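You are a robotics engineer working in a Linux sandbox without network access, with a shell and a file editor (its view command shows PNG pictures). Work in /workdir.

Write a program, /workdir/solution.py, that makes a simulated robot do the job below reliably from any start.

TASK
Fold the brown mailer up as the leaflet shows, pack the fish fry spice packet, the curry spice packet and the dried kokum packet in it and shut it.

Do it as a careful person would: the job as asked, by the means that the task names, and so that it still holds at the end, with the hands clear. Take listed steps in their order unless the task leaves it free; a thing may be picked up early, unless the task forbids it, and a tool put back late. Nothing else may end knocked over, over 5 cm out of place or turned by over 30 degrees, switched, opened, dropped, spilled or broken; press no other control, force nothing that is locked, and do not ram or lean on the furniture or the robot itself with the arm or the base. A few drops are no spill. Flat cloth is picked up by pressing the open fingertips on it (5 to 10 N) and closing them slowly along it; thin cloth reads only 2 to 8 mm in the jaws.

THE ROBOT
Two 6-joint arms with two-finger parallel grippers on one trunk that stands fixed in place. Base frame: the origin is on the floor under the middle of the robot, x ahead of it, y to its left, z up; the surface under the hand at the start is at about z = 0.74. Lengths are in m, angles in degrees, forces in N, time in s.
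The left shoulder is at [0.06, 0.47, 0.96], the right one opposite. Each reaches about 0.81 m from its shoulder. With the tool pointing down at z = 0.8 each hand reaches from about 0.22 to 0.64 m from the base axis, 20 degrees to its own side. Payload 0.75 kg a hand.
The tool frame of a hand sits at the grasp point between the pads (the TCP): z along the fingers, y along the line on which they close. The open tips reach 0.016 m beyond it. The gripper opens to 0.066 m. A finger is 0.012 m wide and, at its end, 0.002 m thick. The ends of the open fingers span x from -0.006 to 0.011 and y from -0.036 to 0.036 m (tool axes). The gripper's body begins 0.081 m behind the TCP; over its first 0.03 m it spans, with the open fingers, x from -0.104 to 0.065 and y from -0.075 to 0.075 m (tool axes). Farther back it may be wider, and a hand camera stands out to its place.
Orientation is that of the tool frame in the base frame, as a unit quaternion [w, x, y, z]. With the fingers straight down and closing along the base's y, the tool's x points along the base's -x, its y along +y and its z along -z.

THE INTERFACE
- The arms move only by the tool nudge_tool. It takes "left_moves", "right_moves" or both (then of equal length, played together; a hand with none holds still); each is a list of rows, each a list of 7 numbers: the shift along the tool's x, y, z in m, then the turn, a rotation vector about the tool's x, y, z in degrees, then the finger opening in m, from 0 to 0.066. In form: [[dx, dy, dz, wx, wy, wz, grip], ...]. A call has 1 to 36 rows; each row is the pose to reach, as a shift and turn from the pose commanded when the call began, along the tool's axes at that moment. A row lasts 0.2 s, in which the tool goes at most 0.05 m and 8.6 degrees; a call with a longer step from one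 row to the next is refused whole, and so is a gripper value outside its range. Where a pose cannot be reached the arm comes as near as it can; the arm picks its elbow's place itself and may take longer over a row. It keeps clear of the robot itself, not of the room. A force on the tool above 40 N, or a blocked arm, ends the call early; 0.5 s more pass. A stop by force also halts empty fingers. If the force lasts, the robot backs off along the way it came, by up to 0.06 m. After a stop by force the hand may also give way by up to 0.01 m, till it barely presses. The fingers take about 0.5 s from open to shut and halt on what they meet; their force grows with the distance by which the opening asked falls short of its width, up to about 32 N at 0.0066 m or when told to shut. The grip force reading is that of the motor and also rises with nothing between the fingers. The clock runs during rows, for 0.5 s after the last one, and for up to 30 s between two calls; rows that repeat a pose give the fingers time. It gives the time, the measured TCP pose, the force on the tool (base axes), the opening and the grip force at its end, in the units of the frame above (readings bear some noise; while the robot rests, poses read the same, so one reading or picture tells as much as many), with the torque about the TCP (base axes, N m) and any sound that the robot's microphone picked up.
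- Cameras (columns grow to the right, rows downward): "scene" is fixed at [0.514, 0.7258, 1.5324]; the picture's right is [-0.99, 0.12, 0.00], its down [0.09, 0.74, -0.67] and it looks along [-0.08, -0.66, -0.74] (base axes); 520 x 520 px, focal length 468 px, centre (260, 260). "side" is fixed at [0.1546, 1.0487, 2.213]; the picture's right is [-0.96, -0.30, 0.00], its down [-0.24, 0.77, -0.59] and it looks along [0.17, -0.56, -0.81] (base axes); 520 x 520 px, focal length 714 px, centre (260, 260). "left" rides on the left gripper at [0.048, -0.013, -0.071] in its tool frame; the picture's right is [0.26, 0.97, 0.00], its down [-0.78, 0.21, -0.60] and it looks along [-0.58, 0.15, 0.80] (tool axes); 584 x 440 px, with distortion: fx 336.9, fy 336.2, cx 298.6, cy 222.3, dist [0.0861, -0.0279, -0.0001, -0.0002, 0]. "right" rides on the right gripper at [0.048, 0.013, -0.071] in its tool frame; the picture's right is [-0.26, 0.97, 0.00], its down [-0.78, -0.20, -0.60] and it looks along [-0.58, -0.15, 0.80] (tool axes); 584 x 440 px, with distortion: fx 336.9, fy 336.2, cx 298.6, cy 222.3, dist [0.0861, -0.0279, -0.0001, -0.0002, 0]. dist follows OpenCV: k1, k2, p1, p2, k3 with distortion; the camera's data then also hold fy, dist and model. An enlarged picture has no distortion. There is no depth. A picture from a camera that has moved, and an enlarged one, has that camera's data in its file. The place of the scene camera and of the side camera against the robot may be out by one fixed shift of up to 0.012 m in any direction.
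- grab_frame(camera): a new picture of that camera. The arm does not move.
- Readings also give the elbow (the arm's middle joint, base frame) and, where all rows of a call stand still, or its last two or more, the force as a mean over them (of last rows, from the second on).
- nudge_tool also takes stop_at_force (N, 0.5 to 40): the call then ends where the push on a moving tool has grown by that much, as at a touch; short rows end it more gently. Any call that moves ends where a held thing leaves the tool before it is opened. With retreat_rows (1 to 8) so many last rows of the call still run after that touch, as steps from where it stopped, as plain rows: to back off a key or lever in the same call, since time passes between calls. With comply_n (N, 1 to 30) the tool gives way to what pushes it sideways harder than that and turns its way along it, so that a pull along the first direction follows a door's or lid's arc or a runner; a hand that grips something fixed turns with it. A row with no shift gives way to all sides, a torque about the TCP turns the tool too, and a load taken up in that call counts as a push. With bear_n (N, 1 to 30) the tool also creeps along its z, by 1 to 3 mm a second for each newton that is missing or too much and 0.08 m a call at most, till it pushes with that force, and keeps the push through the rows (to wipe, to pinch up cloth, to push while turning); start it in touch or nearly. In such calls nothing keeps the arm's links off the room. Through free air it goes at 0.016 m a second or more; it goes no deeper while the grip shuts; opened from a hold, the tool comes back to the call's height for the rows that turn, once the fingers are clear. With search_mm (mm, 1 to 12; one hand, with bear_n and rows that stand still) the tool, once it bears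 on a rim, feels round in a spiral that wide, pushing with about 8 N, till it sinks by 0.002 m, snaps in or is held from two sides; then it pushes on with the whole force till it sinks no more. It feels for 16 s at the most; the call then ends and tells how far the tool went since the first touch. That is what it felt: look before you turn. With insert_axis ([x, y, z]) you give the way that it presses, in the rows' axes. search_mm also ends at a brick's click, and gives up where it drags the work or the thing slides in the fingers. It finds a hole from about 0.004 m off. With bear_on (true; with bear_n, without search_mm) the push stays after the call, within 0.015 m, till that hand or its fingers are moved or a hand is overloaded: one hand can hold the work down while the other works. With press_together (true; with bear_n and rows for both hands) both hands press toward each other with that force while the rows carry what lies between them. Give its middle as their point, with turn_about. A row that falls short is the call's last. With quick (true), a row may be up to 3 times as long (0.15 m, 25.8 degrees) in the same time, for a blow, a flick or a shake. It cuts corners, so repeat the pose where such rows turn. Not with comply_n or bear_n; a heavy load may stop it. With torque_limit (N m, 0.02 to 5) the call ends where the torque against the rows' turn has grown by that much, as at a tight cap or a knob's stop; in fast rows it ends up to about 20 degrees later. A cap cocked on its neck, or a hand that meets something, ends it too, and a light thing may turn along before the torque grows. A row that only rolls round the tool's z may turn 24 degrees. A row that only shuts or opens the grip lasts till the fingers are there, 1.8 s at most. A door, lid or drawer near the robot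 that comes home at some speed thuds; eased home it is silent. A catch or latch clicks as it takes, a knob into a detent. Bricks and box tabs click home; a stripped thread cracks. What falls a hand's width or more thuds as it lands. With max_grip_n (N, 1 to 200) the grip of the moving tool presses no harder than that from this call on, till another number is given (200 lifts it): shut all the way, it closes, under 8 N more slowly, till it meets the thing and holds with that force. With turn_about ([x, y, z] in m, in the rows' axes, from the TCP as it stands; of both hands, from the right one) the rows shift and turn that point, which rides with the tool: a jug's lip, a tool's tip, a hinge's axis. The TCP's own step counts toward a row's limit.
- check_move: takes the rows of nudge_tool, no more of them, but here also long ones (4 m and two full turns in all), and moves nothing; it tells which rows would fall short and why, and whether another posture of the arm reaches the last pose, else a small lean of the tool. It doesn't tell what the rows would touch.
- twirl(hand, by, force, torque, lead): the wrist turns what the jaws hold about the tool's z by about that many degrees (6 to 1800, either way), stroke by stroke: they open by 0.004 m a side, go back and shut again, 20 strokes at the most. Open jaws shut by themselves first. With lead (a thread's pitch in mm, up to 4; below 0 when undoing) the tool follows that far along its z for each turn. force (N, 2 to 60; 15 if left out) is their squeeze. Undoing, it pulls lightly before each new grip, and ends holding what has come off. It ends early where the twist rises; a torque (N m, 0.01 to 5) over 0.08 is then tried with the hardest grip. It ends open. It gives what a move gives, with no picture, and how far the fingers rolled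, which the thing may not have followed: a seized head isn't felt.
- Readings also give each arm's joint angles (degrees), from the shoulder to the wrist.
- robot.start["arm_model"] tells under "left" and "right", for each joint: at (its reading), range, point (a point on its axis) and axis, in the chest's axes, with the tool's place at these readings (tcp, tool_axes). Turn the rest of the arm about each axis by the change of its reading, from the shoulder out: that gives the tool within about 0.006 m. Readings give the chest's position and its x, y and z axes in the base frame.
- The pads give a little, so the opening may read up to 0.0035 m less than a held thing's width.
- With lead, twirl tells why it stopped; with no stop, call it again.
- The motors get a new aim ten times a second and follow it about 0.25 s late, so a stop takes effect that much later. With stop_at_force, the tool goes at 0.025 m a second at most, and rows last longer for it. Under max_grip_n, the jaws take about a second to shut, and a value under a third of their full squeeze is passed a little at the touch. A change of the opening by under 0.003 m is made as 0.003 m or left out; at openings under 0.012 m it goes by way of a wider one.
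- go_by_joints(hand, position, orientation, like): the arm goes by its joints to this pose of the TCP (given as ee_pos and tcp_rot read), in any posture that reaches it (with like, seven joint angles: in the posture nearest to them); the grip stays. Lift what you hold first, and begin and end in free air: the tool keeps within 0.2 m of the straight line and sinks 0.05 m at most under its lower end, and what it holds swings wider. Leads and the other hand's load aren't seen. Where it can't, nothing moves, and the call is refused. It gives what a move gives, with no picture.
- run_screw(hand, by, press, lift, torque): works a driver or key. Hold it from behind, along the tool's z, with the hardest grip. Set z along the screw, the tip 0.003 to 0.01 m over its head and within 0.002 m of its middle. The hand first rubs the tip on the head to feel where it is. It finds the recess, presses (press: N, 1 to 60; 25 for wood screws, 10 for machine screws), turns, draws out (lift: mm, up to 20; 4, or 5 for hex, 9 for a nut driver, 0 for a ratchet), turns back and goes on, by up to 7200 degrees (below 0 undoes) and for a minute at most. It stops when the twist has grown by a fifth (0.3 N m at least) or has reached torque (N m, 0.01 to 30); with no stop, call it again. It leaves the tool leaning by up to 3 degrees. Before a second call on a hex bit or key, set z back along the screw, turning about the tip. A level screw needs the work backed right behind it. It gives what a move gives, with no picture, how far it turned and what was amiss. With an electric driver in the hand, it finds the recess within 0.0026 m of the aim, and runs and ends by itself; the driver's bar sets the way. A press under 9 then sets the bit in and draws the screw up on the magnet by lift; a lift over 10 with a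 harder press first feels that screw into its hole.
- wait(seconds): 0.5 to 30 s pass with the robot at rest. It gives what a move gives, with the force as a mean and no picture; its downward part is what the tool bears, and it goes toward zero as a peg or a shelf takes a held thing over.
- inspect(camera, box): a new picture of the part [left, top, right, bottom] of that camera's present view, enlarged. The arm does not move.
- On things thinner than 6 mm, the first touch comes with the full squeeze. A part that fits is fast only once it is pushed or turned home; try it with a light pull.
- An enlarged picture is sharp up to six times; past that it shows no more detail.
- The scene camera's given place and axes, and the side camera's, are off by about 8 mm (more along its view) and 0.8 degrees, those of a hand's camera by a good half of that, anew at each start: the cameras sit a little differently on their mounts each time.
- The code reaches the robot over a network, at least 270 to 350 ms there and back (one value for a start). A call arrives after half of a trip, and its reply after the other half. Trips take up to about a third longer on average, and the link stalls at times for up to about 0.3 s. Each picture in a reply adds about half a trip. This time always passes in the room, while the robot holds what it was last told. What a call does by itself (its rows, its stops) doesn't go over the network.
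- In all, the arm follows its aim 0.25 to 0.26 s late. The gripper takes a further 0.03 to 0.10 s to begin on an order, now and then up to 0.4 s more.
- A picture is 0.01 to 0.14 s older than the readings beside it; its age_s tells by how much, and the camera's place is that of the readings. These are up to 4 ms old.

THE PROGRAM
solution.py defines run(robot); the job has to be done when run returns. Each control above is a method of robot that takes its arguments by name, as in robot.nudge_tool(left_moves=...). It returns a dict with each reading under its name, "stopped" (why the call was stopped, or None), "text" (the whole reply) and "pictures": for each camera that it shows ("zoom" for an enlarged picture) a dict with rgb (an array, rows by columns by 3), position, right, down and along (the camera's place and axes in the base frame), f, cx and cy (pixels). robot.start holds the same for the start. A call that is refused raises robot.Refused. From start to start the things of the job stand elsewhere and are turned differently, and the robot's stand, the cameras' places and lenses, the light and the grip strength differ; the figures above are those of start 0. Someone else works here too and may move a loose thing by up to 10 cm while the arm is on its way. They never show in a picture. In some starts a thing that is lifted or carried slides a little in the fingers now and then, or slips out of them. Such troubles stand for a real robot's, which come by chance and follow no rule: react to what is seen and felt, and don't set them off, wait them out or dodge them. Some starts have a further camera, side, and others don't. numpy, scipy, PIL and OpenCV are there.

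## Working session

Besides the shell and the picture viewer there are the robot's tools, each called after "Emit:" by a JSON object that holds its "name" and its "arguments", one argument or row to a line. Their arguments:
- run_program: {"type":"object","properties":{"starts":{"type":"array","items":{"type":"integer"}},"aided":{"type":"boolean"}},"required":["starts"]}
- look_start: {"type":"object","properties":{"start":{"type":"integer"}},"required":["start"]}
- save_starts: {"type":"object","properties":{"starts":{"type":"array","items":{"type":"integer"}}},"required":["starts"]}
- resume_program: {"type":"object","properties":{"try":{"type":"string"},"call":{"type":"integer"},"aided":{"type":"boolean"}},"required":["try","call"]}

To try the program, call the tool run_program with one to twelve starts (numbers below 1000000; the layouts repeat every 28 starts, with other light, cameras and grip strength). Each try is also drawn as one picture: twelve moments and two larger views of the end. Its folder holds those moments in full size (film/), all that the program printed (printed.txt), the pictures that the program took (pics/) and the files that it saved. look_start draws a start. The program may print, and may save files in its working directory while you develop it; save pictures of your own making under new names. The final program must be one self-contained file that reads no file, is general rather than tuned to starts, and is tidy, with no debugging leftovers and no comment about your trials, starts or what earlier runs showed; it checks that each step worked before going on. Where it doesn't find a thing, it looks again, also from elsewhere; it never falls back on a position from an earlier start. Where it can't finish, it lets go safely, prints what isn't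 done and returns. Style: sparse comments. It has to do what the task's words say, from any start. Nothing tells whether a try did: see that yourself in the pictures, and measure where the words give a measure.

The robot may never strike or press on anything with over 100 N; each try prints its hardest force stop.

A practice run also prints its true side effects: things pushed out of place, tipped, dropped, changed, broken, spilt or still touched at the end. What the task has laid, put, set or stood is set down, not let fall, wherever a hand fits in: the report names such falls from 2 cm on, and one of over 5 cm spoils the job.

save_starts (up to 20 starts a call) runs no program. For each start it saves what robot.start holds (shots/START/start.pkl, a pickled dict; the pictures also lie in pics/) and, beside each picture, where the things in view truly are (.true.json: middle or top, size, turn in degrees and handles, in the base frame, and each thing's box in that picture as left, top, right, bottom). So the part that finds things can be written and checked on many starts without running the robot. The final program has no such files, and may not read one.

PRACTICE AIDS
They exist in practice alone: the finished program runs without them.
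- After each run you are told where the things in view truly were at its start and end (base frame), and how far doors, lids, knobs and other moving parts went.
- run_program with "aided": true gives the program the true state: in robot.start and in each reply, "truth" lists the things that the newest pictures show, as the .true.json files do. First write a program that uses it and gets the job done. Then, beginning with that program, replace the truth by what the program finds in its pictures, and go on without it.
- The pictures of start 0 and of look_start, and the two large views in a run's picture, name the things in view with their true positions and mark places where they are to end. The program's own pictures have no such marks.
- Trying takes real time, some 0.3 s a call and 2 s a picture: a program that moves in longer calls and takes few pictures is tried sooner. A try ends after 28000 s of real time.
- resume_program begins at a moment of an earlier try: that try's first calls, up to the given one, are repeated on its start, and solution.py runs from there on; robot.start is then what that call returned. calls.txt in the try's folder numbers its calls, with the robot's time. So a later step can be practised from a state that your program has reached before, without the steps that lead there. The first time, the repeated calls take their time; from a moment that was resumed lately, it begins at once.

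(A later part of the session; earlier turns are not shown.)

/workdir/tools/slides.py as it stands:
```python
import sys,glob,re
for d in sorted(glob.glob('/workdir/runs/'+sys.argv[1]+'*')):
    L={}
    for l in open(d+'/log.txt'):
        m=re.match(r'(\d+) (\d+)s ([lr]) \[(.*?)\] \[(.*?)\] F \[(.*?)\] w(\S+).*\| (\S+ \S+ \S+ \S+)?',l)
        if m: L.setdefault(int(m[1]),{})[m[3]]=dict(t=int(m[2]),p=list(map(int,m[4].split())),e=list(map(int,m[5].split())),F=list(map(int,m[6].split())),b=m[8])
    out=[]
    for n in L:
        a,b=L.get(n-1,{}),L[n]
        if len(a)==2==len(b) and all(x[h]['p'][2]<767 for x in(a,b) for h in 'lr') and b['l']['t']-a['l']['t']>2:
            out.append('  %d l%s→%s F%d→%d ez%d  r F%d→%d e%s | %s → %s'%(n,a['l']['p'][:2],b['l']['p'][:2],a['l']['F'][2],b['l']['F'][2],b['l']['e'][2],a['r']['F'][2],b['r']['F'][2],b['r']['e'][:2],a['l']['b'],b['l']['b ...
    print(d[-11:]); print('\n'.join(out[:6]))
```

Emit:
{"name": "run_program", "arguments": {
  "starts": [12,9,1,13,14,15,16,17,19,20],
  "aided": true
}}

```text
start 12: the program ran to its end; ended at 683 s after 339 calls; force stops 0; side effects: none; picture: runs/073_start12/film.png
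truly, at the start (base frame, m): brown mailer middle [0.257, 0.034, 0.741], turned -101.0 degrees; fish fry spice packet middle [0.495, -0.31, 0.752], turned 81.0 degrees; brown mailer inside top [0.261, 0.033, 0.743], turned -101.0 degrees; curry spice packet middle [0.402, -0.29, 0.752], turned 74.0 degrees; dried kokum packet middle [0.309, -0.271, 0.752], turned 80.0 degrees; brown mailer back wall middle [0.344, 0.016, 0.741], turned to -0.0 degrees (shut 90.0, open 0.0); narrow parcel tray middle [0.402, -0.29, 0.745], turned 78.0 degrees; brown mailer front wall middle [0.171, 0.051, 0.741], turned to -0.0 degrees (shut 90.0, open 0.0); brown mailer right back ear middle [0.318, -0.104, 0.741], turned to 0.0 degrees (shut 90.0, open 0.0); brown mailer right outer wall middle [0.23, -0.104, 0.741], turned to -0.0 degrees (shut 90.0, open 0.0); brown mailer left back ear middle [0.366, 0.137, 0.741], turned to 0.0 degrees (shut 90.0, open 0.0); brown mailer lid middle [0.428, -0.001, 0.741], turned to -0.0 degrees (shut 90.0, open 0.0); brown mailer left outer wall middle [0.285, 0.171, 0.741], turned to -0.0 degrees (shut 90.0, open 0.0); brown mailer right front ear middle [0.148, -0.07, 0.741], turned to -0.0 degrees (shut 90.0, open 0.0); brown mailer right wall top middle [0.222, -0.143, 0.741], turned to 0.0 degrees (shut 90.0, open 0.0); brown mailer left front ear middle [0.197, 0.171, 0.741], turned to -0.0 degrees (shut 90.0, open 0.0)
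truly, at the end (base frame, m): brown mailer middle [0.318, 0.109, 0.741], turned -87.0 degrees; fish fry spice packet middle [0.318, 0.118, 0.751], turned 95.0 degrees; brown mailer inside top [0.322, 0.109, 0.743], turned -87.0 degrees; curry spice packet middle [0.317, 0.105, 0.767], turned 95.0 degrees; dried kokum packet middle [0.318, 0.11, 0.783], turned 93.0 degrees; brown mailer left wall top middle [0.312, 0.209, 0.814], turned to 93.1 degrees (shut 90.0, open 0.0); brown mailer left outer wall middle [0.312, 0.212, 0.778], turned to 89.6 degrees (shut 90.0, open 0.0); brown mailer left front ear middle [0.283, 0.207, 0.777], turned to 89.5 degrees (shut 90.0, open 0.0); brown mailer left lid wing middle [0.315, 0.199, 0.786], turned to 94.4 degrees (shut 90.0, open 0.0); brown mailer left inner wall middle [0.312, 0.205, 0.779], turned to 86.3 degrees (shut 90.0, open 0.0); brown mailer left back ear middle [0.34, 0.211, 0.776], turned to 89.5 degrees (shut 90.0, open 0.0); narrow parcel tray middle [0.403, -0.29, 0.745], turned 78.0 degrees; brown mailer right wall top middle [0.324, 0.009, 0.814], turned to 93.2 degrees (shut 90.0, open 0.0); brown mailer right front ear middle [0.295, 0.007, 0.777], turned to 89.5 degrees (shut 90.0, open 0.0); brown mailer right outer wall middle [0.324, 0.006, 0.778], turned to 89.6 degrees (shut 90.0, open 0.0); brown mailer right inner wall middle [0.324, 0.013, 0.779], turned to 86.2 degrees (shut 90.0, open 0.0)
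truly, parts that move: brown mailer back wall turns from 90 (shut) to 0 (open) degrees: -0 at the start, -0 to 150.3 on the way, 91 at the end; brown mailer front wall turns from 90 (shut) to 0 (open) degrees: -0 at the start, -0 to 136.4 on the way, 89.3 at the end; brown mailer right back ear turns from 90 (shut) to 0 (open) degrees: 0 at the start, -38 to 172 on the way, 89.5 at the end; brown mailer right outer wall turns from 90 (shut) to 0 (open) degrees: -0 at the start, -0 to 90.3 on the way, 89.6 at the end; brown mailer left back ear turns from 90 (shut) to 0 (open) degrees: 0 at the start, -38 to 172 on the way, 89.5 at the end; brown mailer lid turns from 90 (shut) to 0 (open) degrees: -0 at the start, -61 to 91.5 on the way, 91.5 at the end; brown mailer left outer wall turns from 90 (shut) to 0 (open) degrees: -0 at the start, -0 to 90.4 on the way, 89.6 at the end; brown mailer right front ear turns from 90 (shut) to 0 (open) degrees: -0 at the start, -6.4 to 172 on the way, 89.5 at the end

start 9: the program ran to its end; ended at 691 s after 334 calls; force stops 0; side effects: none; picture: runs/073_start9/film.png
truly, at the start (base frame, m): brown mailer middle [0.328, 0.069, 0.741], turned -105.0 degrees; fish fry spice packet middle [0.421, -0.37, 0.752], turned -52.0 degrees; brown mailer inside top [0.332, 0.068, 0.743], turned -105.0 degrees; curry spice packet middle [0.499, -0.316, 0.752], turned -59.0 degrees; dried kokum packet middle [0.577, -0.261, 0.752], turned -53.0 degrees; brown mailer back wall middle [0.413, 0.046, 0.741], turned to -0.0 degrees (shut 90.0, open 0.0); brown mailer front wall middle [0.244, 0.092, 0.741], turned to -0.0 degrees (shut 90.0, open 0.0); brown mailer right back ear middle [0.379, -0.072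, 0.741], turned to 0.0 degrees (shut 90.0, open 0.0); brown mailer right outer wall middle [0.291, -0.066, 0.741], turned to -0.0 degrees (shut 90.0, open 0.0); narrow parcel tray middle [0.499, -0.316, 0.745], turned -55.0 degrees; brown mailer left back ear middle [0.444, 0.165, 0.741], turned to 0.0 degrees (shut 90.0, open 0.0); brown mailer lid middle [0.496, 0.023, 0.741], turned to -0.0 degrees (shut 90.0, open 0.0); brown mailer left outer wall middle [0.365, 0.204, 0.741], turned to -0.0 degrees (shut 90.0, open 0.0); brown mailer right front ear middle [0.212, -0.026, 0.741], turned to -0.0 degrees (shut 90.0, open 0.0); brown mailer right wall top middle [0.281, -0.104, 0.741], turned to 0.0 degrees (shut 90.0, open 0.0); brown mailer left front ear middle [0.277, 0.21, 0.741], turned to -0.0 degrees (shut 90.0, open 0.0)
truly, at the end (base frame, m): brown mailer middle [0.331, 0.114, 0.741], turned -90.0 degrees; brown mailer inside top [0.335, 0.114, 0.743], turned -90.0 degrees; curry spice packet middle [0.33, 0.116, 0.767], turned -90.0 degrees; dried kokum packet middle [0.329, 0.115, 0.783], turned -90.0 degrees; brown mailer left wall top middle [0.33, 0.215, 0.814], turned to 93.1 degrees (shut 90.0, open 0.0); brown mailer left outer wall middle [0.33, 0.218, 0.778], turned to 89.6 degrees (shut 90.0, open 0.0); brown mailer left front ear middle [0.301, 0.214, 0.777], turned to 89.5 degrees (shut 90.0, open 0.0); brown mailer left lid wing middle [0.333, 0.206, 0.786], turned to 91.5 degrees (shut 90.0, open 0.0); brown mailer left inner wall middle [0.33, 0.211, 0.779], turned to 86.4 degrees (shut 90.0, open 0.0); brown mailer left back ear middle [0.358, 0.215, 0.776], turned to 89.5 degrees (shut 90.0, open 0.0); brown mailer right wall top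 middle [0.332, 0.014, 0.814], turned to 93.6 degrees (shut 90.0, open 0.0); brown mailer right outer wall middle [0.332, 0.011, 0.778], turned to 89.6 degrees (shut 90.0, open 0.0); brown mailer right front ear middle [0.303, 0.014, 0.777], turned to 89.5 degrees (shut 90.0, open 0.0); brown mailer right inner wall middle [0.332, 0.018, 0.778], turned to 85.9 degrees (shut 90.0, open 0.0); brown mailer right lid wing middle [0.334, 0.024, 0.786], turned to 93.8 degrees (shut 90.0, open 0.0); brown mailer lid middle [0.331, 0.114, 0.812], turned to 91.3 degrees (shut 90.0, open 0.0)
truly, parts that move: brown mailer back wall turns from 90 (shut) to 0 (open) degrees: -0 at the start, -0 to 149.4 on the way, 91 at the end; brown mailer front wall turns from 90 (shut) to 0 (open) degrees: -0 at the start, -0 to 138.5 on the way, 89.3 at the end; brown mailer right back ear turns from 90 (shut) to 0 (open) degrees: 0 at the start, -36.8 to 172 on the way, 89.5 at the end; brown mailer right outer wall turns from 90 (shut) to 0 (open) degrees: -0 at the start, -0.1 to 90.3 on the way, 89.6 at the end; brown mailer left back ear turns from 90 (shut) to 0 (open) degrees: 0 at the start, -36.8 to 172 on the way, 89.5 at the end; brown mailer lid turns from 90 (shut) to 0 (open) degrees: -0 at the start, -60.7 to 91.5 on the way, 91.3 at the end; brown mailer left outer wall turns from 90 (shut) to 0 (open) degrees: -0 at the start, -0 to 90.4 on the way, 89.6 at the end; brown mailer right front ear turns from 90 (shut) to 0 (open) degrees: -0 at the start, -7.3 to 172 on the way, 89.5 at the end

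start 1: the program ran to its end; ended at 686 s after 353 calls; force stops 0; side effects: none; picture: runs/073_start1/film.png
truly, at the start (base frame, m): brown mailer middle [0.398, 0.212, 0.741], turned -61.0 degrees; fish fry spice packet middle [0.425, -0.15, 0.752], turned -128.0 degrees; brown mailer inside top [0.402, 0.214, 0.743], turned -61.0 degrees; curry spice packet middle [0.497, -0.212, 0.752], turned -135.0 degrees; dried kokum packet middle [0.569, -0.274, 0.752], turned -129.0 degrees; narrow parcel tray middle [0.497, -0.212, 0.745], turned -131.0 degrees; brown mailer front wall middle [0.321, 0.169, 0.741], turned to -0.0 degrees (shut 90.0, open 0.0); brown mailer right front ear middle [0.382, 0.062, 0.741], turned to -0.0 degrees (shut 90.0, open 0.0); brown mailer left front ear middle [0.263, 0.277, 0.741], turned to -0.0 degrees (shut 90.0, open 0.0); brown mailer right outer wall middle [0.466, 0.089, 0.741], turned to -0.0 degrees (shut 90.0, open 0.0); brown mailer left outer wall middle [0.331, 0.334, 0.741], turned to -0.0 degrees (shut 90.0, open 0.0); brown mailer back wall middle [0.475, 0.254, 0.741], turned to -0.0 degrees (shut 90.0, open 0.0); brown mailer right wall top middle [0.485, 0.054, 0.741], turned to 0.0 degrees (shut 90.0, open 0.0); brown mailer right inner wall middle [0.504, 0.02, 0.741], turned to 0.0 degrees (shut 90.0, open 0.0); brown mailer left wall top middle [0.311, 0.369, 0.741], turned to 0.0 degrees (shut 90.0, open 0.0); brown mailer right back ear middle [0.533, 0.146, 0.741], turned to 0.0 degrees (shut 90.0, open 0.0)
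truly, at the end (base frame, m): brown mailer middle [0.322, 0.123, 0.741], turned -88.0 degrees; fish fry spice packet middle [0.321, 0.128, 0.751], turned -85.0 degrees; brown mailer inside top [0.326, 0.123, 0.743], turned -88.0 degrees; curry spice packet middle [0.321, 0.122, 0.767], turned -87.0 degrees; dried kokum packet middle [0.322, 0.12, 0.783], turned -88.0 degrees; brown mailer left wall top middle [0.318, 0.223, 0.814], turned to 93.2 degrees (shut 90.0, open 0.0); brown mailer left outer wall middle [0.318, 0.226, 0.778], turned to 89.6 degrees (shut 90.0, open 0.0); brown mailer left lid wing middle [0.321, 0.213, 0.786], turned to 93.2 degrees (shut 90.0, open 0.0); brown mailer left front ear middle [0.289, 0.222, 0.777], turned to 89.5 degrees (shut 90.0, open 0.0); brown mailer left inner wall middle [0.318, 0.219, 0.779], turned to 86.3 degrees (shut 90.0, open 0.0); brown mailer left back ear middle [0.346, 0.224, 0.776], turned to 89.5 degrees (shut 90.0, open 0.0); brown mailer right wall top middle [0.326, 0.023, 0.814], turned to 94.0 degrees (shut 90.0, open 0.0); narrow parcel tray middle [0.497, -0.212, 0.745], turned -131.0 degrees; brown mailer lid middle [0.322, 0.123, 0.812], turned to 91.4 degrees (shut 90.0, open 0.0); brown mailer right outer wall middle [0.326, 0.019, 0.778], turned to 89.6 degrees (shut 90.0, open 0.0); brown mailer right front ear middle [0.297, 0.022, 0.777], turned to 89.5 degrees (shut 90.0, open 0.0)
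truly, parts that move: brown mailer front wall turns from 90 (shut) to 0 (open) degrees: -0 at the start, -0 to 136.3 on the way, 89.3 at the end; brown mailer right front ear turns from 90 (shut) to 0 (open) degrees: -0 at the start, -12.5 to 172 on the way, 89.5 at the end; brown mailer left front ear turns from 90 (shut) to 0 (open) degrees: -0 at the start, -3.2 to 172 on the way, 89.5 at the end; brown mailer right outer wall turns from 90 (shut) to 0 (open) degrees: -0 at the start, -0.2 to 90.3 on the way, 89.6 at the end; brown mailer left outer wall turns from 90 (shut) to 0 (open) degrees: -0 at the start, -0 to 90.4 on the way, 89.6 at the end; brown mailer back wall turns from 90 (shut) to 0 (open) degrees: -0 at the start, -0.1 to 149.8 on the way, 91 at the end; brown mailer right wall top turns from 90 (shut) to 0 (open) degrees: 0 at the start, -0.2 to 99 on the way, 94 at the end; brown mailer right inner wall turns from 90 (shut) to 0 (open) degrees: 0 at the start, 0 to 111.8 on the way, 84.6 at the end
TROUBLE the lid does not stay shut

start 13: the program ran to its end; ended at 449 s after 228 calls; force stops 3, the hardest at 40 N; side effects: spice mailer front is still touched; picture: runs/073_start13/film.png
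truly, at the start (base frame, m): brown mailer middle [0.31, 0.157, 0.741], turned -105.0 degrees; fish fry spice packet middle [0.359, -0.209, 0.752], turned -75.0 degrees; brown mailer inside top [0.314, 0.156, 0.743], turned -105.0 degrees; curry spice packet middle [0.452, -0.19, 0.752], turned -82.0 degrees; dried kokum packet middle [0.545, -0.17, 0.752], turned -76.0 degrees; brown mailer back wall middle [0.395, 0.133, 0.741], turned to -0.0 degrees (shut 90.0, open 0.0); brown mailer lid middle [0.478, 0.11, 0.741], turned to -0.0 degrees (shut 90.0, open 0.0); brown mailer left back ear middle [0.426, 0.252, 0.741], turned to 0.0 degrees (shut 90.0, open 0.0); brown mailer right back ear middle [0.36, 0.015, 0.741], turned to 0.0 degrees (shut 90.0, open 0.0); narrow parcel tray middle [0.452, -0.19, 0.745], turned -78.0 degrees; brown mailer left lid wing middle [0.509, 0.225, 0.741], turned to 0.0 degrees (shut 90.0, open 0.0); brown mailer right lid wing middle [0.445, -0.004, 0.741], turned to 0.0 degrees (shut 90.0, open 0.0); brown mailer left outer wall middle [0.347, 0.292, 0.741], turned to -0.0 degrees (shut 90.0, open 0.0); brown mailer right outer wall middle [0.272, 0.022, 0.741], turned to -0.0 degrees (shut 90.0, open 0.0); brown mailer front wall middle [0.225, 0.18, 0.741], turned to -0.0 degrees (shut 90.0, open 0.0); brown mailer tuck flap middle [0.558, 0.088, 0.741], turned to -0.0 degrees (shut 90.0, open 0.0)
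truly, at the end (base frame, m): brown mailer middle [0.398, 0.23, 0.742], turned -95.0 degrees; fish fry spice packet middle [0.359, -0.209, 0.752], turned -75.0 degrees; brown mailer inside top [0.402, 0.23, 0.743], turned -95.0 degrees; curry spice packet middle [0.452, -0.19, 0.752], turned -82.0 degrees; dried kokum packet middle [0.545, -0.17, 0.752], turned -76.0 degrees; brown mailer left wall top middle [0.407, 0.33, 0.815], turned to 74.9 degrees (shut 90.0, open 0.0); brown mailer left inner wall middle [0.406, 0.326, 0.781], turned to 104.3 degrees (shut 90.0, open 0.0); brown mailer left outer wall middle [0.407, 0.333, 0.778], turned to 89.8 degrees (shut 90.0, open 0.0); brown mailer left front ear middle [0.377, 0.332, 0.777], turned to 89.5 degrees (shut 90.0, open 0.0); brown mailer left back ear middle [0.441, 0.327, 0.78], turned to 89.8 degrees (shut 90.0, open 0.0); brown mailer right front ear middle [0.335, 0.112, 0.776], turned to -0.5 degrees (shut 90.0, open 0.0); brown mailer front wall middle [0.346, 0.235, 0.778], turned to 88.6 degrees (shut 90.0, open 0.0); brown mailer left lid wing middle [0.503, 0.34, 0.851], turned to -3.6 degrees (shut 90.0, open 0.0); brown mailer right outer wall middle [0.386, 0.091, 0.742], turned to 0.1 degrees (shut 90.0, open 0.0); brown mailer right back ear middle [0.449, 0.103, 0.775], turned to -11.5 degrees (shut 90.0, open 0.0); brown mailer back wall middle [0.455, 0.225, 0.778], turned to 81.0 degrees (shut 90.0, open 0.0)
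truly, parts that move: brown mailer back wall turns from 90 (shut) to 0 (open) degrees: -0 at the start, -0 to 146.5 on the way, 81 at the end; brown mailer lid turns from 90 (shut) to 0 (open) degrees: -0 at the start, -55.8 to 0.5 on the way, -29.5 at the end; brown mailer left back ear turns from 90 (shut) to 0 (open) degrees: 0 at the start, -27.1 to 172 on the way, 89.8 at the end; brown mailer right back ear turns from 90 (shut) to 0 (open) degrees: 0 at the start, -27.1 to 0.1 on the way, -11.5 at the end; brown mailer left lid wing turns from 90 (shut) to 0 (open) degrees: 0 at the start, -19.4 to 58.9 on the way, -3.6 at the end; brown mailer right lid wing turns from 90 (shut) to 0 (open) degrees: 0 at the start, -18.9 to 1.4 on the way, -7.4 at the end; brown mailer left outer wall turns from 90 (shut) to 0 (open) degrees: -0 at the start, -0.3 to 90.3 on the way, 89.8 at the end; brown mailer right outer wall turns from 90 (shut) to 0 (open) degrees: -0 at the start, -0 to 2.1 on the way, 0.1 at the end
TROUBLE a move was cut short
TROUBLE a move was cut short
TROUBLE a move was cut short
TROUBLE the left side wall does not latch
FAILED Trouble('the left side wall does not latch')

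start 14: the program ran to its end; ended at 720 s after 362 calls; force stops 1, the hardest at 40 N; side effects: none; picture: runs/073_start14/film.png
truly, at the start (base frame, m): brown mailer middle [0.347, 0.155, 0.741], turned -67.0 degrees; fish fry spice packet middle [0.564, -0.201, 0.752], turned 86.0 degrees; brown mailer inside top [0.351, 0.156, 0.743], turned -67.0 degrees; curry spice packet middle [0.47, -0.189, 0.752], turned 79.0 degrees; dried kokum packet middle [0.375, -0.178, 0.752], turned 85.0 degrees; brown mailer back wall middle [0.428, 0.189, 0.741], turned to -0.0 degrees (shut 90.0, open 0.0); brown mailer front wall middle [0.266, 0.121, 0.741], turned to -0.0 degrees (shut 90.0, open 0.0); brown mailer left back ear middle [0.379, 0.301, 0.741], turned to 0.0 degrees (shut 90.0, open 0.0); brown mailer left outer wall middle [0.293, 0.284, 0.741], turned to -0.0 degrees (shut 90.0, open 0.0); brown mailer right back ear middle [0.474, 0.075, 0.741], turned to 0.0 degrees (shut 90.0, open 0.0); brown mailer lid middle [0.508, 0.223, 0.741], turned to -0.0 degrees (shut 90.0, open 0.0); brown mailer right outer wall middle [0.401, 0.026, 0.741], turned to -0.0 degrees (shut 90.0, open 0.0); brown mailer left front ear middle [0.22, 0.234, 0.741], turned to -0.0 degrees (shut 90.0, open 0.0); brown mailer right front ear middle [0.315, 0.008, 0.741], turned to -0.0 degrees (shut 90.0, open 0.0); brown mailer left wall top middle [0.277, 0.32, 0.741], turned to -0.0 degrees (shut 90.0, open 0.0); brown mailer left lid wing middle [0.461, 0.332, 0.741], turned to 0.0 degrees (shut 90.0, open 0.0)
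truly, at the end (base frame, m): brown mailer middle [0.316, 0.11, 0.741], turned -89.0 degrees; fish fry spice packet middle [0.314, 0.12, 0.751], turned 91.0 degrees; brown mailer inside top [0.32, 0.11, 0.743], turned -89.0 degrees; curry spice packet middle [0.315, 0.107, 0.767], turned 92.0 degrees; dried kokum packet middle [0.314, 0.111, 0.783], turned 91.0 degrees; brown mailer left wall top middle [0.314, 0.21, 0.814], turned to 93.3 degrees (shut 90.0, open 0.0); brown mailer left outer wall middle [0.313, 0.214, 0.778], turned to 89.6 degrees (shut 90.0, open 0.0); brown mailer left front ear middle [0.284, 0.21, 0.777], turned to 89.5 degrees (shut 90.0, open 0.0); brown mailer left inner wall middle [0.314, 0.207, 0.779], turned to 86.2 degrees (shut 90.0, open 0.0); brown mailer left lid wing middle [0.316, 0.198, 0.786], turned to 99.0 degrees (shut 90.0, open 0.0); brown mailer left back ear middle [0.342, 0.211, 0.776], turned to 89.5 degrees (shut 90.0, open 0.0); brown mailer right wall top middle [0.318, 0.01, 0.814], turned to 93.3 degrees (shut 90.0, open 0.0); narrow parcel tray middle [0.47, -0.189, 0.745], turned 83.0 degrees; brown mailer right outer wall middle [0.318, 0.007, 0.778], turned to 89.6 degrees (shut 90.0, open 0.0); brown mailer right front ear middle [0.289, 0.009, 0.777], turned to 89.5 degrees (shut 90.0, open 0.0); brown mailer right inner wall middle [0.318, 0.014, 0.779], turned to 86.2 degrees (shut 90.0, open 0.0)
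truly, parts that move: brown mailer back wall turns from 90 (shut) to 0 (open) degrees: -0 at the start, -0.1 to 148.9 on the way, 91 at the end; brown mailer front wall turns from 90 (shut) to 0 (open) degrees: -0 at the start, -0 to 137.2 on the way, 89.3 at the end; brown mailer left back ear turns from 90 (shut) to 0 (open) degrees: 0 at the start, -34.7 to 172 on the way, 89.5 at the end; brown mailer left outer wall turns from 90 (shut) to 0 (open) degrees: -0 at the start, -0.1 to 90.4 on the way, 89.6 at the end; brown mailer right back ear turns from 90 (shut) to 0 (open) degrees: 0 at the start, -34.7 to 172 on the way, 89.5 at the end; brown mailer lid turns from 90 (shut) to 0 (open) degrees: -0 at the start, -59.4 to 91.5 on the way, 91.5 at the end; brown mailer right outer wall turns from 90 (shut) to 0 (open) degrees: -0 at the start, -0.1 to 90.3 on the way, 89.6 at the end; brown mailer left front ear turns from 90 (shut) to 0 (open) degrees: -0 at the start, -4.8 to 172 on the way, 89.5 at the end
TROUBLE a move was cut short

start 15: the program ran to its end; ended at 708 s after 353 calls; force stops 0; side effects: none; picture: runs/073_start15/film.png
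truly, at the start (base frame, m): brown mailer middle [0.278, 0.075, 0.741], turned -78.0 degrees; fish fry spice packet middle [0.325, -0.292, 0.752], turned -112.0 degrees; brown mailer inside top [0.282, 0.076, 0.743], turned -78.0 degrees; curry spice packet middle [0.411, -0.332, 0.752], turned -119.0 degrees; dried kokum packet middle [0.497, -0.372, 0.752], turned -113.0 degrees; brown mailer right outer wall middle [0.308, -0.061, 0.741], turned to -0.0 degrees (shut 90.0, open 0.0); brown mailer right front ear middle [0.22, -0.063, 0.741], turned to -0.0 degrees (shut 90.0, open 0.0); brown mailer right wall top middle [0.317, -0.1, 0.741], turned to 0.0 degrees (shut 90.0, open 0.0); brown mailer right back ear middle [0.389, -0.026, 0.741], turned to 0.0 degrees (shut 90.0, open 0.0); brown mailer front wall middle [0.192, 0.056, 0.741], turned to -0.0 degrees (shut 90.0, open 0.0); brown mailer back wall middle [0.364, 0.094, 0.741], turned to -0.0 degrees (shut 90.0, open 0.0); brown mailer right inner wall middle [0.325, -0.138, 0.741], turned to 0.0 degrees (shut 90.0, open 0.0); narrow parcel tray middle [0.411, -0.332, 0.745], turned -115.0 degrees; brown mailer right lid wing middle [0.473, -0.003, 0.741], turned to 0.0 degrees (shut 90.0, open 0.0); brown mailer lid middle [0.448, 0.113, 0.741], turned to -0.0 degrees (shut 90.0, open 0.0); brown mailer left front ear middle [0.167, 0.177, 0.741], turned to -0.0 degrees (shut 90.0, open 0.0)
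truly, at the end (base frame, m): brown mailer middle [0.321, 0.1, 0.741], turned -94.0 degrees; fish fry spice packet middle [0.319, 0.108, 0.751], turned -95.0 degrees; brown mailer inside top [0.325, 0.1, 0.743], turned -94.0 degrees; curry spice packet middle [0.321, 0.102, 0.767], turned -95.0 degrees; dried kokum packet middle [0.32, 0.103, 0.783], turned -95.0 degrees; brown mailer left wall top middle [0.328, 0.2, 0.814], turned to 93.5 degrees (shut 90.0, open 0.0); brown mailer left outer wall middle [0.328, 0.203, 0.778], turned to 89.6 degrees (shut 90.0, open 0.0); brown mailer left front ear middle [0.299, 0.202, 0.777], turned to 89.5 degrees (shut 90.0, open 0.0); brown mailer left inner wall middle [0.328, 0.196, 0.778], turned to 85.9 degrees (shut 90.0, open 0.0); brown mailer left lid wing middle [0.329, 0.188, 0.786], turned to 98.5 degrees (shut 90.0, open 0.0); brown mailer right wall top middle [0.313, 0.0, 0.814], turned to 92.7 degrees (shut 90.0, open 0.0); brown mailer left back ear middle [0.356, 0.198, 0.776], turned to 89.5 degrees (shut 90.0, open 0.0); narrow parcel tray middle [0.411, -0.332, 0.745], turned -115.0 degrees; brown mailer right outer wall middle [0.313, -0.003, 0.778], turned to 89.6 degrees (shut 90.0, open 0.0); brown mailer right front ear middle [0.284, 0.002, 0.777], turned to 89.5 degrees (shut 90.0, open 0.0); brown mailer right inner wall middle [0.314, 0.004, 0.779], turned to 86.7 degrees (shut 90.0, open 0.0)
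truly, parts that move: brown mailer right outer wall turns from 90 (shut) to 0 (open) degrees: -0 at the start, -0.1 to 90.3 on the way, 89.6 at the end; brown mailer right front ear turns from 90 (shut) to 0 (open) degrees: -0 at the start, -11.9 to 172 on the way, 89.5 at the end; brown mailer right wall top turns from 90 (shut) to 0 (open) degrees: 0 at the start, -0.2 to 98.8 on the way, 92.7 at the end; brown mailer right back ear turns from 90 (shut) to 0 (open) degrees: 0 at the start, -38.5 to 172 on the way, 89.5 at the end; brown mailer front wall turns from 90 (shut) to 0 (open) degrees: -0 at the start, -0 to 140.8 on the way, 89.3 at the end; brown mailer back wall turns from 90 (shut) to 0 (open) degrees: -0 at the start, -0 to 150.4 on the way, 91 at the end; brown mailer right inner wall turns from 90 (shut) to 0 (open) degrees: 0 at the start, 0 to 111.8 on the way, 86.7 at the end; brown mailer right lid wing turns from 90 (shut) to 0 (open) degrees: 0 at the start, -21.1 to 172 on the way, 94.8 at the end

start 16: the program ran to its end; ended at 743 s after 373 calls; force stops 2, the hardest at 40 N; side effects: none; picture: runs/073_start16/film.png
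truly, at the start (base frame, m): brown mailer middle [0.308, 0.189, 0.741], turned -127.0 degrees; fish fry spice packet middle [0.586, -0.201, 0.752], turned 140.0 degrees; brown mailer inside top [0.311, 0.187, 0.743], turned -127.0 degrees; curry spice packet middle [0.521, -0.27, 0.752], turned 133.0 degrees; dried kokum packet middle [0.456, -0.339, 0.752], turned 139.0 degrees; brown mailer right back ear middle [0.304, 0.039, 0.741], turned to 0.0 degrees (shut 90.0, open 0.0); brown mailer back wall middle [0.379, 0.137, 0.741], turned to -0.0 degrees (shut 90.0, open 0.0); brown mailer right lid wing middle [0.376, -0.01, 0.741], turned to 0.0 degrees (shut 90.0, open 0.0); brown mailer lid middle [0.448, 0.085, 0.741], turned to -0.0 degrees (shut 90.0, open 0.0); brown mailer right outer wall middle [0.224, 0.077, 0.741], turned to -0.0 degrees (shut 90.0, open 0.0); brown mailer right wall top middle [0.2, 0.045, 0.741], turned to -0.0 degrees (shut 90.0, open 0.0); brown mailer right inner wall middle [0.177, 0.014, 0.741], turned to -0.0 degrees (shut 90.0, open 0.0); brown mailer tuck flap middle [0.514, 0.036, 0.741], turned to -0.0 degrees (shut 90.0, open 0.0); brown mailer right front ear middle [0.165, 0.143, 0.741], turned to -0.0 degrees (shut 90.0, open 0.0); brown mailer front wall middle [0.238, 0.242, 0.741], turned to -0.0 degrees (shut 90.0, open 0.0); brown mailer left back ear middle [0.451, 0.236, 0.741], turned to 0.0 degrees (shut 90.0, open 0.0)
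truly, at the end (base frame, m): brown mailer middle [0.331, 0.114, 0.741], turned -88.0 degrees; fish fry spice packet middle [0.328, 0.12, 0.751], turned 93.0 degrees; brown mailer inside top [0.335, 0.114, 0.743], turned -88.0 degrees; curry spice packet middle [0.329, 0.115, 0.767], turned 92.0 degrees; dried kokum packet middle [0.332, 0.114, 0.783], turned 92.0 degrees; brown mailer left wall top middle [0.327, 0.214, 0.814], turned to 93.2 degrees (shut 90.0, open 0.0); brown mailer left outer wall middle [0.327, 0.217, 0.778], turned to 89.6 degrees (shut 90.0, open 0.0); brown mailer left front ear middle [0.298, 0.213, 0.777], turned to 89.5 degrees (shut 90.0, open 0.0); brown mailer left lid wing middle [0.33, 0.205, 0.786], turned to 91.8 degrees (shut 90.0, open 0.0); brown mailer left inner wall middle [0.327, 0.21, 0.779], turned to 86.2 degrees (shut 90.0, open 0.0); brown mailer left back ear middle [0.355, 0.215, 0.776], turned to 89.5 degrees (shut 90.0, open 0.0); brown mailer right wall top middle [0.335, 0.014, 0.814], turned to 93.8 degrees (shut 90.0, open 0.0); brown mailer right outer wall middle [0.335, 0.01, 0.778], turned to 89.6 degrees (shut 90.0, open 0.0); brown mailer right front ear middle [0.305, 0.013, 0.777], turned to 89.5 degrees (shut 90.0, open 0.0); brown mailer right inner wall middle [0.334, 0.018, 0.778], turned to 85.6 degrees (shut 90.0, open 0.0); brown mailer right lid wing middle [0.337, 0.023, 0.786], turned to 92.6 degrees (shut 90.0, open 0.0)
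truly, parts that move: brown mailer right back ear turns from 90 (shut) to 0 (open) degrees: 0 at the start, -34.4 to 172 on the way, 89.5 at the end; brown mailer back wall turns from 90 (shut) to 0 (open) degrees: -0 at the start, -0 to 148.8 on the way, 91 at the end; brown mailer right lid wing turns from 90 (shut) to 0 (open) degrees: 0 at the start, -24.2 to 172 on the way, 92.6 at the end; brown mailer lid turns from 90 (shut) to 0 (open) degrees: -0 at the start, -58.4 to 91.5 on the way, 91.4 at the end; brown mailer right outer wall turns from 90 (shut) to 0 (open) degrees: -0 at the start, -0 to 90.3 on the way, 89.6 at the end; brown mailer right wall top turns from 90 (shut) to 0 (open) degrees: -0 at the start, -0.2 to 98.8 on the way, 93.8 at the end; brown mailer right inner wall turns from 90 (shut) to 0 (open) degrees: -0 at the start, -0 to 110.6 on the way, 85.6 at the end; brown mailer tuck flap turns from 90 (shut) to 0 (open) degrees: -0 at the start, -0.6 to 130 on the way, 88.3 at the end
TROUBLE a move was cut short
TROUBLE a move was cut short

start 17: the program ran to its end; ended at 414 s after 220 calls; force stops 0; side effects: none; picture: runs/073_start17/film.png
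truly, at the start (base frame, m): brown mailer middle [0.309, 0.199, 0.741], turned -75.0 degrees; fish fry spice packet middle [0.572, -0.201, 0.752], turned 97.0 degrees; brown mailer inside top [0.313, 0.2, 0.743], turned -75.0 degrees; curry spice packet middle [0.477, -0.208, 0.752], turned 90.0 degrees; dried kokum packet middle [0.382, -0.214, 0.752], turned 96.0 degrees; brown mailer back wall middle [0.394, 0.222, 0.741], turned to -0.0 degrees (shut 90.0, open 0.0); brown mailer right back ear middle [0.424, 0.103, 0.741], turned to 0.0 degrees (shut 90.0, open 0.0); brown mailer lid middle [0.477, 0.244, 0.741], turned to -0.0 degrees (shut 90.0, open 0.0); brown mailer right outer wall middle [0.345, 0.064, 0.741], turned to -0.0 degrees (shut 90.0, open 0.0); brown mailer right lid wing middle [0.507, 0.129, 0.741], turned to 0.0 degrees (shut 90.0, open 0.0); brown mailer front wall middle [0.224, 0.177, 0.741], turned to -0.0 degrees (shut 90.0, open 0.0); brown mailer left back ear middle [0.361, 0.34, 0.741], turned to 0.0 degrees (shut 90.0, open 0.0); brown mailer right wall top middle [0.355, 0.026, 0.741], turned to 0.0 degrees (shut 90.0, open 0.0); brown mailer right front ear middle [0.257, 0.058, 0.741], turned to -0.0 degrees (shut 90.0, open 0.0); brown mailer left outer wall middle [0.273, 0.335, 0.741], turned to -0.0 degrees (shut 90.0, open 0.0); brown mailer left lid wing middle [0.446, 0.359, 0.741], turned to 0.0 degrees (shut 90.0, open 0.0)
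truly, at the end (base frame, m): brown mailer middle [0.342, 0.236, 0.742], turned -81.0 degrees; fish fry spice packet middle [0.572, -0.201, 0.752], turned 97.0 degrees; brown mailer inside top [0.346, 0.236, 0.743], turned -81.0 degrees; curry spice packet middle [0.477, -0.208, 0.752], turned 90.0 degrees; dried kokum packet middle [0.382, -0.214, 0.752], turned 96.0 degrees; brown mailer right inner wall middle [0.375, 0.019, 0.742], turned to 0.1 degrees (shut 90.0, open 0.0); brown mailer right wall top middle [0.369, 0.058, 0.742], turned to -0.1 degrees (shut 90.0, open 0.0); brown mailer right outer wall middle [0.363, 0.097, 0.742], turned to 0.0 degrees (shut 90.0, open 0.0); brown mailer right back ear middle [0.439, 0.126, 0.763], turned to 0.0 degrees (shut 90.0, open 0.0); brown mailer left lid wing middle [0.464, 0.373, 0.825], turned to 21.6 degrees (shut 90.0, open 0.0); brown mailer right front ear middle [0.275, 0.101, 0.742], turned to 1.0 degrees (shut 90.0, open 0.0); brown mailer right lid wing middle [0.505, 0.14, 0.817], turned to 1.1 degrees (shut 90.0, open 0.0); brown mailer left back ear middle [0.401, 0.369, 0.763], turned to 0.1 degrees (shut 90.0, open 0.0); brown mailer left outer wall middle [0.321, 0.374, 0.742], turned to 0.0 degrees (shut 90.0, open 0.0); brown mailer left wall top middle [0.315, 0.413, 0.742], turned to -0.3 degrees (shut 90.0, open 0.0); brown mailer left inner wall middle [0.309, 0.452, 0.742], turned to 0.3 degrees (shut 90.0, open 0.0)
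truly, parts that move: brown mailer back wall turns from 90 (shut) to 0 (open) degrees: -0 at the start, -0.1 to 91.7 on the way, 38.3 at the end; brown mailer right back ear turns from 90 (shut) to 0 (open) degrees: 0 at the start, -0.1 to 0.6 on the way, 0 at the end; brown mailer lid turns from 90 (shut) to 0 (open) degrees: -0 at the start, -0.4 to 0.9 on the way, -0.4 at the end; brown mailer right outer wall turns from 90 (shut) to 0 (open) degrees: -0 at the start, -0.1 to 0.7 on the way, 0 at the end; brown mailer right lid wing turns from 90 (shut) to 0 (open) degrees: 0 at the start, 0 to 1.3 on the way, 1.1 at the end; brown mailer front wall turns from 90 (shut) to 0 (open) degrees: -0 at the start, -0 to 0.1 on the way, 0.1 at the end; brown mailer left back ear turns from 90 (shut) to 0 (open) degrees: 0 at the start, 0 to 0.1 on the way, 0.1 at the end; brown mailer right wall top turns from 90 (shut) to 0 (open) degrees: 0 at the start, -0.2 to 0 on the way, -0.1 at the end
TROUBLE the mailer does not slide into place
TROUBLE the mailer does not slide into place
TROUBLE the mailer does not slide into place
TROUBLE the mailer does not slide into place
FAILED Trouble('the mailer does not slide into place')

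start 19: the program ran to its end; ended at 736 s after 349 calls; force stops 0; side effects: none; picture: runs/073_start19/film.png
truly, at the start (base frame, m): brown mailer middle [0.308, 0.117, 0.741], turned -106.0 degrees; fish fry spice packet middle [0.413, -0.238, 0.752], turned 163.0 degrees; brown mailer inside top [0.312, 0.116, 0.743], turned -106.0 degrees; curry spice packet middle [0.38, -0.327, 0.752], turned 156.0 degrees; dried kokum packet middle [0.347, -0.416, 0.752], turned 162.0 degrees; brown mailer right back ear middle [0.357, -0.025, 0.741], turned to 0.0 degrees (shut 90.0, open 0.0); brown mailer right outer wall middle [0.269, -0.018, 0.741], turned to -0.0 degrees (shut 90.0, open 0.0); brown mailer back wall middle [0.393, 0.092, 0.741], turned to -0.0 degrees (shut 90.0, open 0.0); brown mailer right lid wing middle [0.441, -0.046, 0.741], turned to 0.0 degrees (shut 90.0, open 0.0); brown mailer right wall top middle [0.258, -0.056, 0.741], turned to 0.0 degrees (shut 90.0, open 0.0); narrow parcel tray middle [0.38, -0.327, 0.745], turned 160.0 degrees; brown mailer lid middle [0.476, 0.068, 0.741], turned to -0.0 degrees (shut 90.0, open 0.0); brown mailer right inner wall middle [0.247, -0.093, 0.741], turned to 0.0 degrees (shut 90.0, open 0.0); brown mailer right front ear middle [0.191, 0.023, 0.741], turned to -0.0 degrees (shut 90.0, open 0.0); brown mailer front wall middle [0.224, 0.141, 0.741], turned to -0.0 degrees (shut 90.0, open 0.0); brown mailer tuck flap middle [0.555, 0.045, 0.741], turned to -0.0 degrees (shut 90.0, open 0.0)
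truly, at the end (base frame, m): brown mailer middle [0.322, 0.112, 0.741], turned -90.0 degrees; fish fry spice packet middle [0.323, 0.118, 0.751], turned -88.0 degrees; brown mailer inside top [0.326, 0.112, 0.743], turned -90.0 degrees; curry spice packet middle [0.322, 0.115, 0.767], turned 90.0 degrees; dried kokum packet middle [0.324, 0.114, 0.783], turned 91.0 degrees; brown mailer left wall top middle [0.322, 0.212, 0.814], turned to 93.0 degrees (shut 90.0, open 0.0); brown mailer left outer wall middle [0.322, 0.216, 0.778], turned to 89.6 degrees (shut 90.0, open 0.0); brown mailer left front ear middle [0.293, 0.212, 0.777], turned to 89.5 degrees (shut 90.0, open 0.0); brown mailer left lid wing middle [0.324, 0.203, 0.786], turned to 91.7 degrees (shut 90.0, open 0.0); brown mailer left inner wall middle [0.322, 0.209, 0.779], turned to 86.4 degrees (shut 90.0, open 0.0); brown mailer left back ear middle [0.35, 0.212, 0.776], turned to 89.5 degrees (shut 90.0, open 0.0); narrow parcel tray middle [0.38, -0.327, 0.745], turned 160.0 degrees; brown mailer right wall top middle [0.323, 0.012, 0.814], turned to 94.0 degrees (shut 90.0, open 0.0); brown mailer right outer wall middle [0.323, 0.009, 0.778], turned to 89.6 degrees (shut 90.0, open 0.0); brown mailer right front ear middle [0.294, 0.012, 0.777], turned to 89.5 degrees (shut 90.0, open 0.0); brown mailer right lid wing middle [0.325, 0.021, 0.786], turned to 92.1 degrees (shut 90.0, open 0.0)
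truly, parts that move: brown mailer right back ear turns from 90 (shut) to 0 (open) degrees: 0 at the start, -38.9 to 172 on the way, 89.5 at the end; brown mailer right outer wall turns from 90 (shut) to 0 (open) degrees: -0 at the start, -0.1 to 90.3 on the way, 89.6 at the end; brown mailer back wall turns from 90 (shut) to 0 (open) degrees: -0 at the start, -0 to 150 on the way, 91 at the end; brown mailer right lid wing turns from 90 (shut) to 0 (open) degrees: 0 at the start, -23.5 to 172 on the way, 92.1 at the end; brown mailer right wall top turns from 90 (shut) to 0 (open) degrees: 0 at the start, -0.2 to 98.9 on the way, 94 at the end; brown mailer lid turns from 90 (shut) to 0 (open) degrees: -0 at the start, -59.6 to 91.5 on the way, 91.4 at the end; brown mailer right inner wall turns from 90 (shut) to 0 (open) degrees: 0 at the start, 0 to 110.7 on the way, 85 at the end; brown mailer right front ear turns from 90 (shut) to 0 (open) degrees: -0 at the start, -4.2 to 172 on the way, 89.5 at the end

start 20: the program ran to its end; ended at 749 s after 380 calls; force stops 0; side effects: none; picture: runs/073_start20/film.png
truly, at the start (base frame, m): brown mailer middle [0.38, 0.21, 0.741], turned -78.0 degrees; fish fry spice packet middle [0.288, -0.203, 0.752], turned -95.0 degrees; brown mailer inside top [0.384, 0.21, 0.743], turned -78.0 degrees; curry spice packet middle [0.382, -0.217, 0.752], turned -102.0 degrees; dried kokum packet middle [0.476, -0.23, 0.752], turned -96.0 degrees; narrow parcel tray middle [0.382, -0.217, 0.745], turned -98.0 degrees; brown mailer front wall middle [0.294, 0.192, 0.741], turned to -0.0 degrees (shut 90.0, open 0.0); brown mailer back wall middle [0.466, 0.228, 0.741], turned to -0.0 degrees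 (shut 90.0, open 0.0); brown mailer right outer wall middle [0.409, 0.073, 0.741], turned to -0.0 degrees (shut 90.0, open 0.0); brown mailer right front ear middle [0.32, 0.072, 0.741], turned to -0.0 degrees (shut 90.0, open 0.0); brown mailer right back ear middle [0.49, 0.107, 0.741], turned to 0.0 degrees (shut 90.0, open 0.0); brown mailer left outer wall middle [0.352, 0.347, 0.741], turned to -0.0 degrees (shut 90.0, open 0.0); brown mailer left front ear middle [0.27, 0.312, 0.741], turned to -0.0 degrees (shut 90.0, open 0.0); brown mailer right wall top middle [0.417, 0.034, 0.741], turned to 0.0 degrees (shut 90.0, open 0.0); brown mailer left back ear middle [0.44, 0.347, 0.741], turned to 0.0 degrees (shut 90.0, open 0.0); brown mailer right inner wall middle [0.425, -0.005, 0.741], turned to 0.0 degrees (shut 90.0, open 0.0)
truly, at the end (base frame, m): brown mailer middle [0.309, 0.107, 0.741], turned -103.0 degrees; fish fry spice packet middle [0.312, 0.109, 0.751], turned -101.0 degrees; brown mailer inside top [0.313, 0.106, 0.743], turned -103.0 degrees; curry spice packet middle [0.309, 0.105, 0.767], turned -101.0 degrees; brown mailer left wall top middle [0.331, 0.205, 0.814], turned to 94.0 degrees (shut 90.0, open 0.0); narrow parcel tray middle [0.382, -0.217, 0.745], turned -98.0 degrees; brown mailer left front ear middle [0.303, 0.211, 0.777], turned to 89.5 degrees (shut 90.0, open 0.0); brown mailer left outer wall middle [0.332, 0.208, 0.778], turned to 89.6 degrees (shut 90.0, open 0.0); brown mailer left lid wing middle [0.332, 0.197, 0.786], turned to 89.2 degrees (shut 90.0, open 0.0); brown mailer left inner wall middle [0.33, 0.201, 0.778], turned to 85.4 degrees (shut 90.0, open 0.0); brown mailer left back ear middle [0.358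, 0.199, 0.776], turned to 89.5 degrees (shut 90.0, open 0.0); brown mailer right wall top middle [0.288, 0.009, 0.814], turned to 92.8 degrees (shut 90.0, open 0.0); brown mailer right back ear middle [0.315, 0.003, 0.776], turned to 89.5 degrees (shut 90.0, open 0.0); brown mailer right outer wall middle [0.287, 0.006, 0.778], turned to 89.6 degrees (shut 90.0, open 0.0); brown mailer right lid wing middle [0.292, 0.018, 0.786], turned to 92.7 degrees (shut 90.0, open 0.0); brown mailer right inner wall middle [0.288, 0.013, 0.779], turned to 86.6 degrees (shut 90.0, open 0.0)
truly, parts that move: brown mailer front wall turns from 90 (shut) to 0 (open) degrees: -0 at the start, -0 to 137.7 on the way, 89.3 at the end; brown mailer back wall turns from 90 (shut) to 0 (open) degrees: -0 at the start, -0 to 150 on the way, 91 at the end; brown mailer right outer wall turns from 90 (shut) to 0 (open) degrees: -0 at the start, -0.1 to 90.3 on the way, 89.6 at the end; brown mailer right front ear turns from 90 (shut) to 0 (open) degrees: -0 at the start, -5.5 to 172 on the way, 89.5 at the end; brown mailer right back ear turns from 90 (shut) to 0 (open) degrees: 0 at the start, -37 to 172 on the way, 89.5 at the end; brown mailer left outer wall turns from 90 (shut) to 0 (open) degrees: -0 at the start, -0 to 90.4 on the way, 89.6 at the end; brown mailer left front ear turns from 90 (shut) to 0 (open) degrees: -0 at the start, -5.8 to 172 on the way, 89.5 at the end; brown mailer right wall top turns from 90 (shut) to 0 (open) degrees: 0 at the start, -0.2 to 98.8 on the way, 92.8 at the end
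TROUBLE the lid does not stay shut
```

```bash
cd /workdir && ./sm 073; python3 tools/slides.py 073_start17 | cut -c1-130;  python3 tools/slides.py 073_start12 | cut -c1-130; python3 tools/slides.py 073_start13 | cut -c1-130; for s in 13 14 16; do grep -E "^[0-9]+ [0-9]+s [lr] .*(stop|force|block)" runs/073_start$s/log.txt | cut -c1-150; done
```

```text
073_start1 ('end', 685) right_ears:57 trouble1:12 shut1:27
     TROUBLE the lid does not stay shut [('shut', 1592)]
073_start12 ('end', 682) right_ears:58
073_start13 ('left_latch3', 358) trouble1:15 back_wall1:10 trouble2:15 back_wall2:10 trouble3:16 back_wall3:52 front_wall3:80 hold_front3:9 left_ears3:26 left_side3:29
     TROUBLE a move was cut short [('back_wall', 1042), ('set_back', 1024), ('bring', 930), ('slide', 918), ('play', 289)]
     TROUBLE a move was cut short [('back_wall', 1042), ('set_back', 1024), ('bring', 930), ('slide', 918), ('play', 289)]
     TROUBLE a move was cut short [('back_wall', 1042), ('set_back', 1024), ('bring', 930), ('slide', 918), ('play', 289)]
     TROUBLE the left side wall does not latch [('left_latch', 1267), ('latch', 1249)]
     FAILED Trouble('the left side wall does not latch') [('left_latch', 1267), ('latch', 1249)]
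073_start14 ('end', 720) trouble1:15 back_wall1:52 front_wall1:93 hold_front1:10 left_ears1:26 left_side1:30 left_latch1:35 right_ears:57 left_wing:31
     TROUBLE a move was cut short [('back_wall', 1042), ('set_back', 1024), ('bring', 930), ('slide', 918), ('play', 289)]
073_start15 ('end', 707) front_wall:95 right_ears:57 left_wing:30 right_wing:42
073_start16 ('end', 743) trouble1:15 back_wall1:11 trouble2:16 back_wall2:52 front_wall2:81 left_ears2:25 left_side2:30 left_latch2:35 right_ears:59
     TROUBLE a move was cut short [('back_wall', 1042), ('set_back', 1024), ('bring', 930), ('slide', 918), ('play', 289)]
     TROUBLE a move was cut short [('back_wall', 1042), ('set_back', 1024), ('bring', 930), ('slide', 918), ('play', 289)]
073_start17 ('back_wall3', 351) back_wall:165 trouble1:12 back_wall1:66 trouble2:12 back_wall2:64 trouble3:13
     TROUBLE the mailer does not slide into place [('back_wall', 1042), ('set_back', 1024), ('bring', 934)]
     TROUBLE the mailer does not slide into place [('back_wall', 1042), ('set_back', 1024), ('bring', 934)]
     TROUBLE the mailer does not slide into place [('back_wall', 1042), ('set_back', 1024), ('bring', 934)]
     TROUBLE the mailer does not slide into place [('back_wall', 1042), ('set_back', 1024), ('bring', 934)]
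     FAILED Trouble('the mailer does not slide into place') [('back_wall', 1042), ('set_back', 1024), ('bring', 934)]
073_start19 ('end', 735) front_wall:96 left_latch:62 right_ears:60
073_start20 ('end', 748) right_ears:58 right_wing:61 trouble1:12 shut1:27
     TROUBLE the lid does not stay shut [('shut', 1592)]
073_start9 ('end', 691) right_ears:59
073_start17
  16 l[444, 365]→[476, 362] F14→16 ez4  r F14→5 e[-9, 1] | 309 199 0 15/0 → 305 224 0 5/0
  26 l[467, 361]→[471, 362] F18→20 ez3  r F16→18 e[16, -10] | 305 224 0 5/0 → 303 231 0 3/0
  79 l[290, 459]→[435, 460] F-2→0 ez5  r F13→15 e[1, 2] | 304 229 0 0/0 → 336 240 0 10/0
  115 l[287, 465]→[435, 456] F-3→1 ez4  r F10→4 e[-1, -1] | 340 240 0 11/0 → 339 232 -1 10/0
  123 l[289, 455]→[433, 459] F-3→2 ez4  r F11→13 e[1, 0] | 339 231 0 10/0 → 340 236 -1 10/0
  140 l[289, 460]→[433, 458] F-3→1 ez5  r F8→16 e[-1, 4] | 339 235 0 10/0 → 340 236 0 10/0
073_start12
  16 l[461, 122]→[472, 390] F14→8 ez3  r F18→13 e[2, 0] | 257 34 0 -11/0 → 294 251 0 2/0
  23 l[469, 382]→[473, 361] F13→15 ez4  r F15→6 e[-1, -1] | 292 252 0 3/0 → 291 239 0 0/0
  59 l[298, 456]→[436, 460] F16→15 ez3  r F14→12 e[2, 0] | 287 231 0 -1/0 → 388 240 0 -4/0
073_start13
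  16 l[507, 229]→[465, 374] F19→8 ez4  r F15→10 e[-1, 1] | 310 157 0 -16/0 → 301 239 0 2/0
  67 l[298, 463]→[325, 462] F25→2 ez5  r F18→5 e[-36, -2] | 316 237 0 3/0 → 330 237 0 4/0
  82 l[308, 461]→[357, 462] F19→4 ez4  r F11→6 e[-14, 0] | 330 237 0 4/0 → 356 236 0 3/0
  97 l[341, 462]→[431, 458] F14→20 ez4  r F14→11 e[1, 3] | 356 237 0 3/0 → 396 237 0 -4/0
52 96s l [316 462 761] [-118    4    5] F [0 0 1] w0.3 stopped in row 7 (left hand): the force on the tool passed its limit at 40 N (the readings are 
52 96s r [327  18 761] [-52   0   4] F [-1 -3  5] w0.0 stopped in row 7 (left hand): the force on the tool passed its limit at 40 N (the readings are 
67 121s l [325 462 761] [-108    4    5] F [2 0 2] w0.3 stopped in row 7 (left hand): the force on the tool passed its limit at 40 N (the readings are
67 121s r [342  16 761] [-36  -2   4] F [ 0 -1  5] w0.0 stopped in row 7 (left hand): the force on the tool passed its limit at 40 N (the readings are
82 146s l [357 462 761] [-75   4   4] F [ 1 -2  4] w0.7 stopped in row 11 (left hand): the force on the tool passed its limit at 40 N (the readings ar
82 146s r [362  18 761] [-14   0   4] F [ 0 -2  6] w0.0 stopped in row 11 (left hand): the force on the tool passed its limit at 40 N (the readings ar
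52 96s l [374 459 760] [-55   0   4] F [0 1 0] w0.0 stopped in row 9 (left hand): the force on the tool passed its limit at 40 N (the readings are fro
52 96s r [365  11 761] [-11  -8   4] F [0 0 5] w0.0 stopped in row 9 (left hand): the force on the tool passed its limit at 40 N (the readings are fro
61 114s l [319 459 762] [-115    0    5] F [ 1 -1  3] w0.4 stopped in row 7 (left hand): the force on the tool passed its limit at 40 N (the readings 
61 114s r [322  11 761] [-58  -7   4] F [1 1 4] w0.0 stopped in row 7 (left hand): the force on the tool passed its limit at 40 N (the readings are fr
76 140s l [351 462 762] [-82   4   4] F [2 0 2] w0.4 stopped in row 11 (left hand): the force on the tool passed its limit at 40 N (the readings are f
76 140s r [351  13 761] [-28  -6   4] F [2 2 5] w0.0 stopped in row 11 (left hand): the force on the tool passed its limit at 40 N (the readings are f
```

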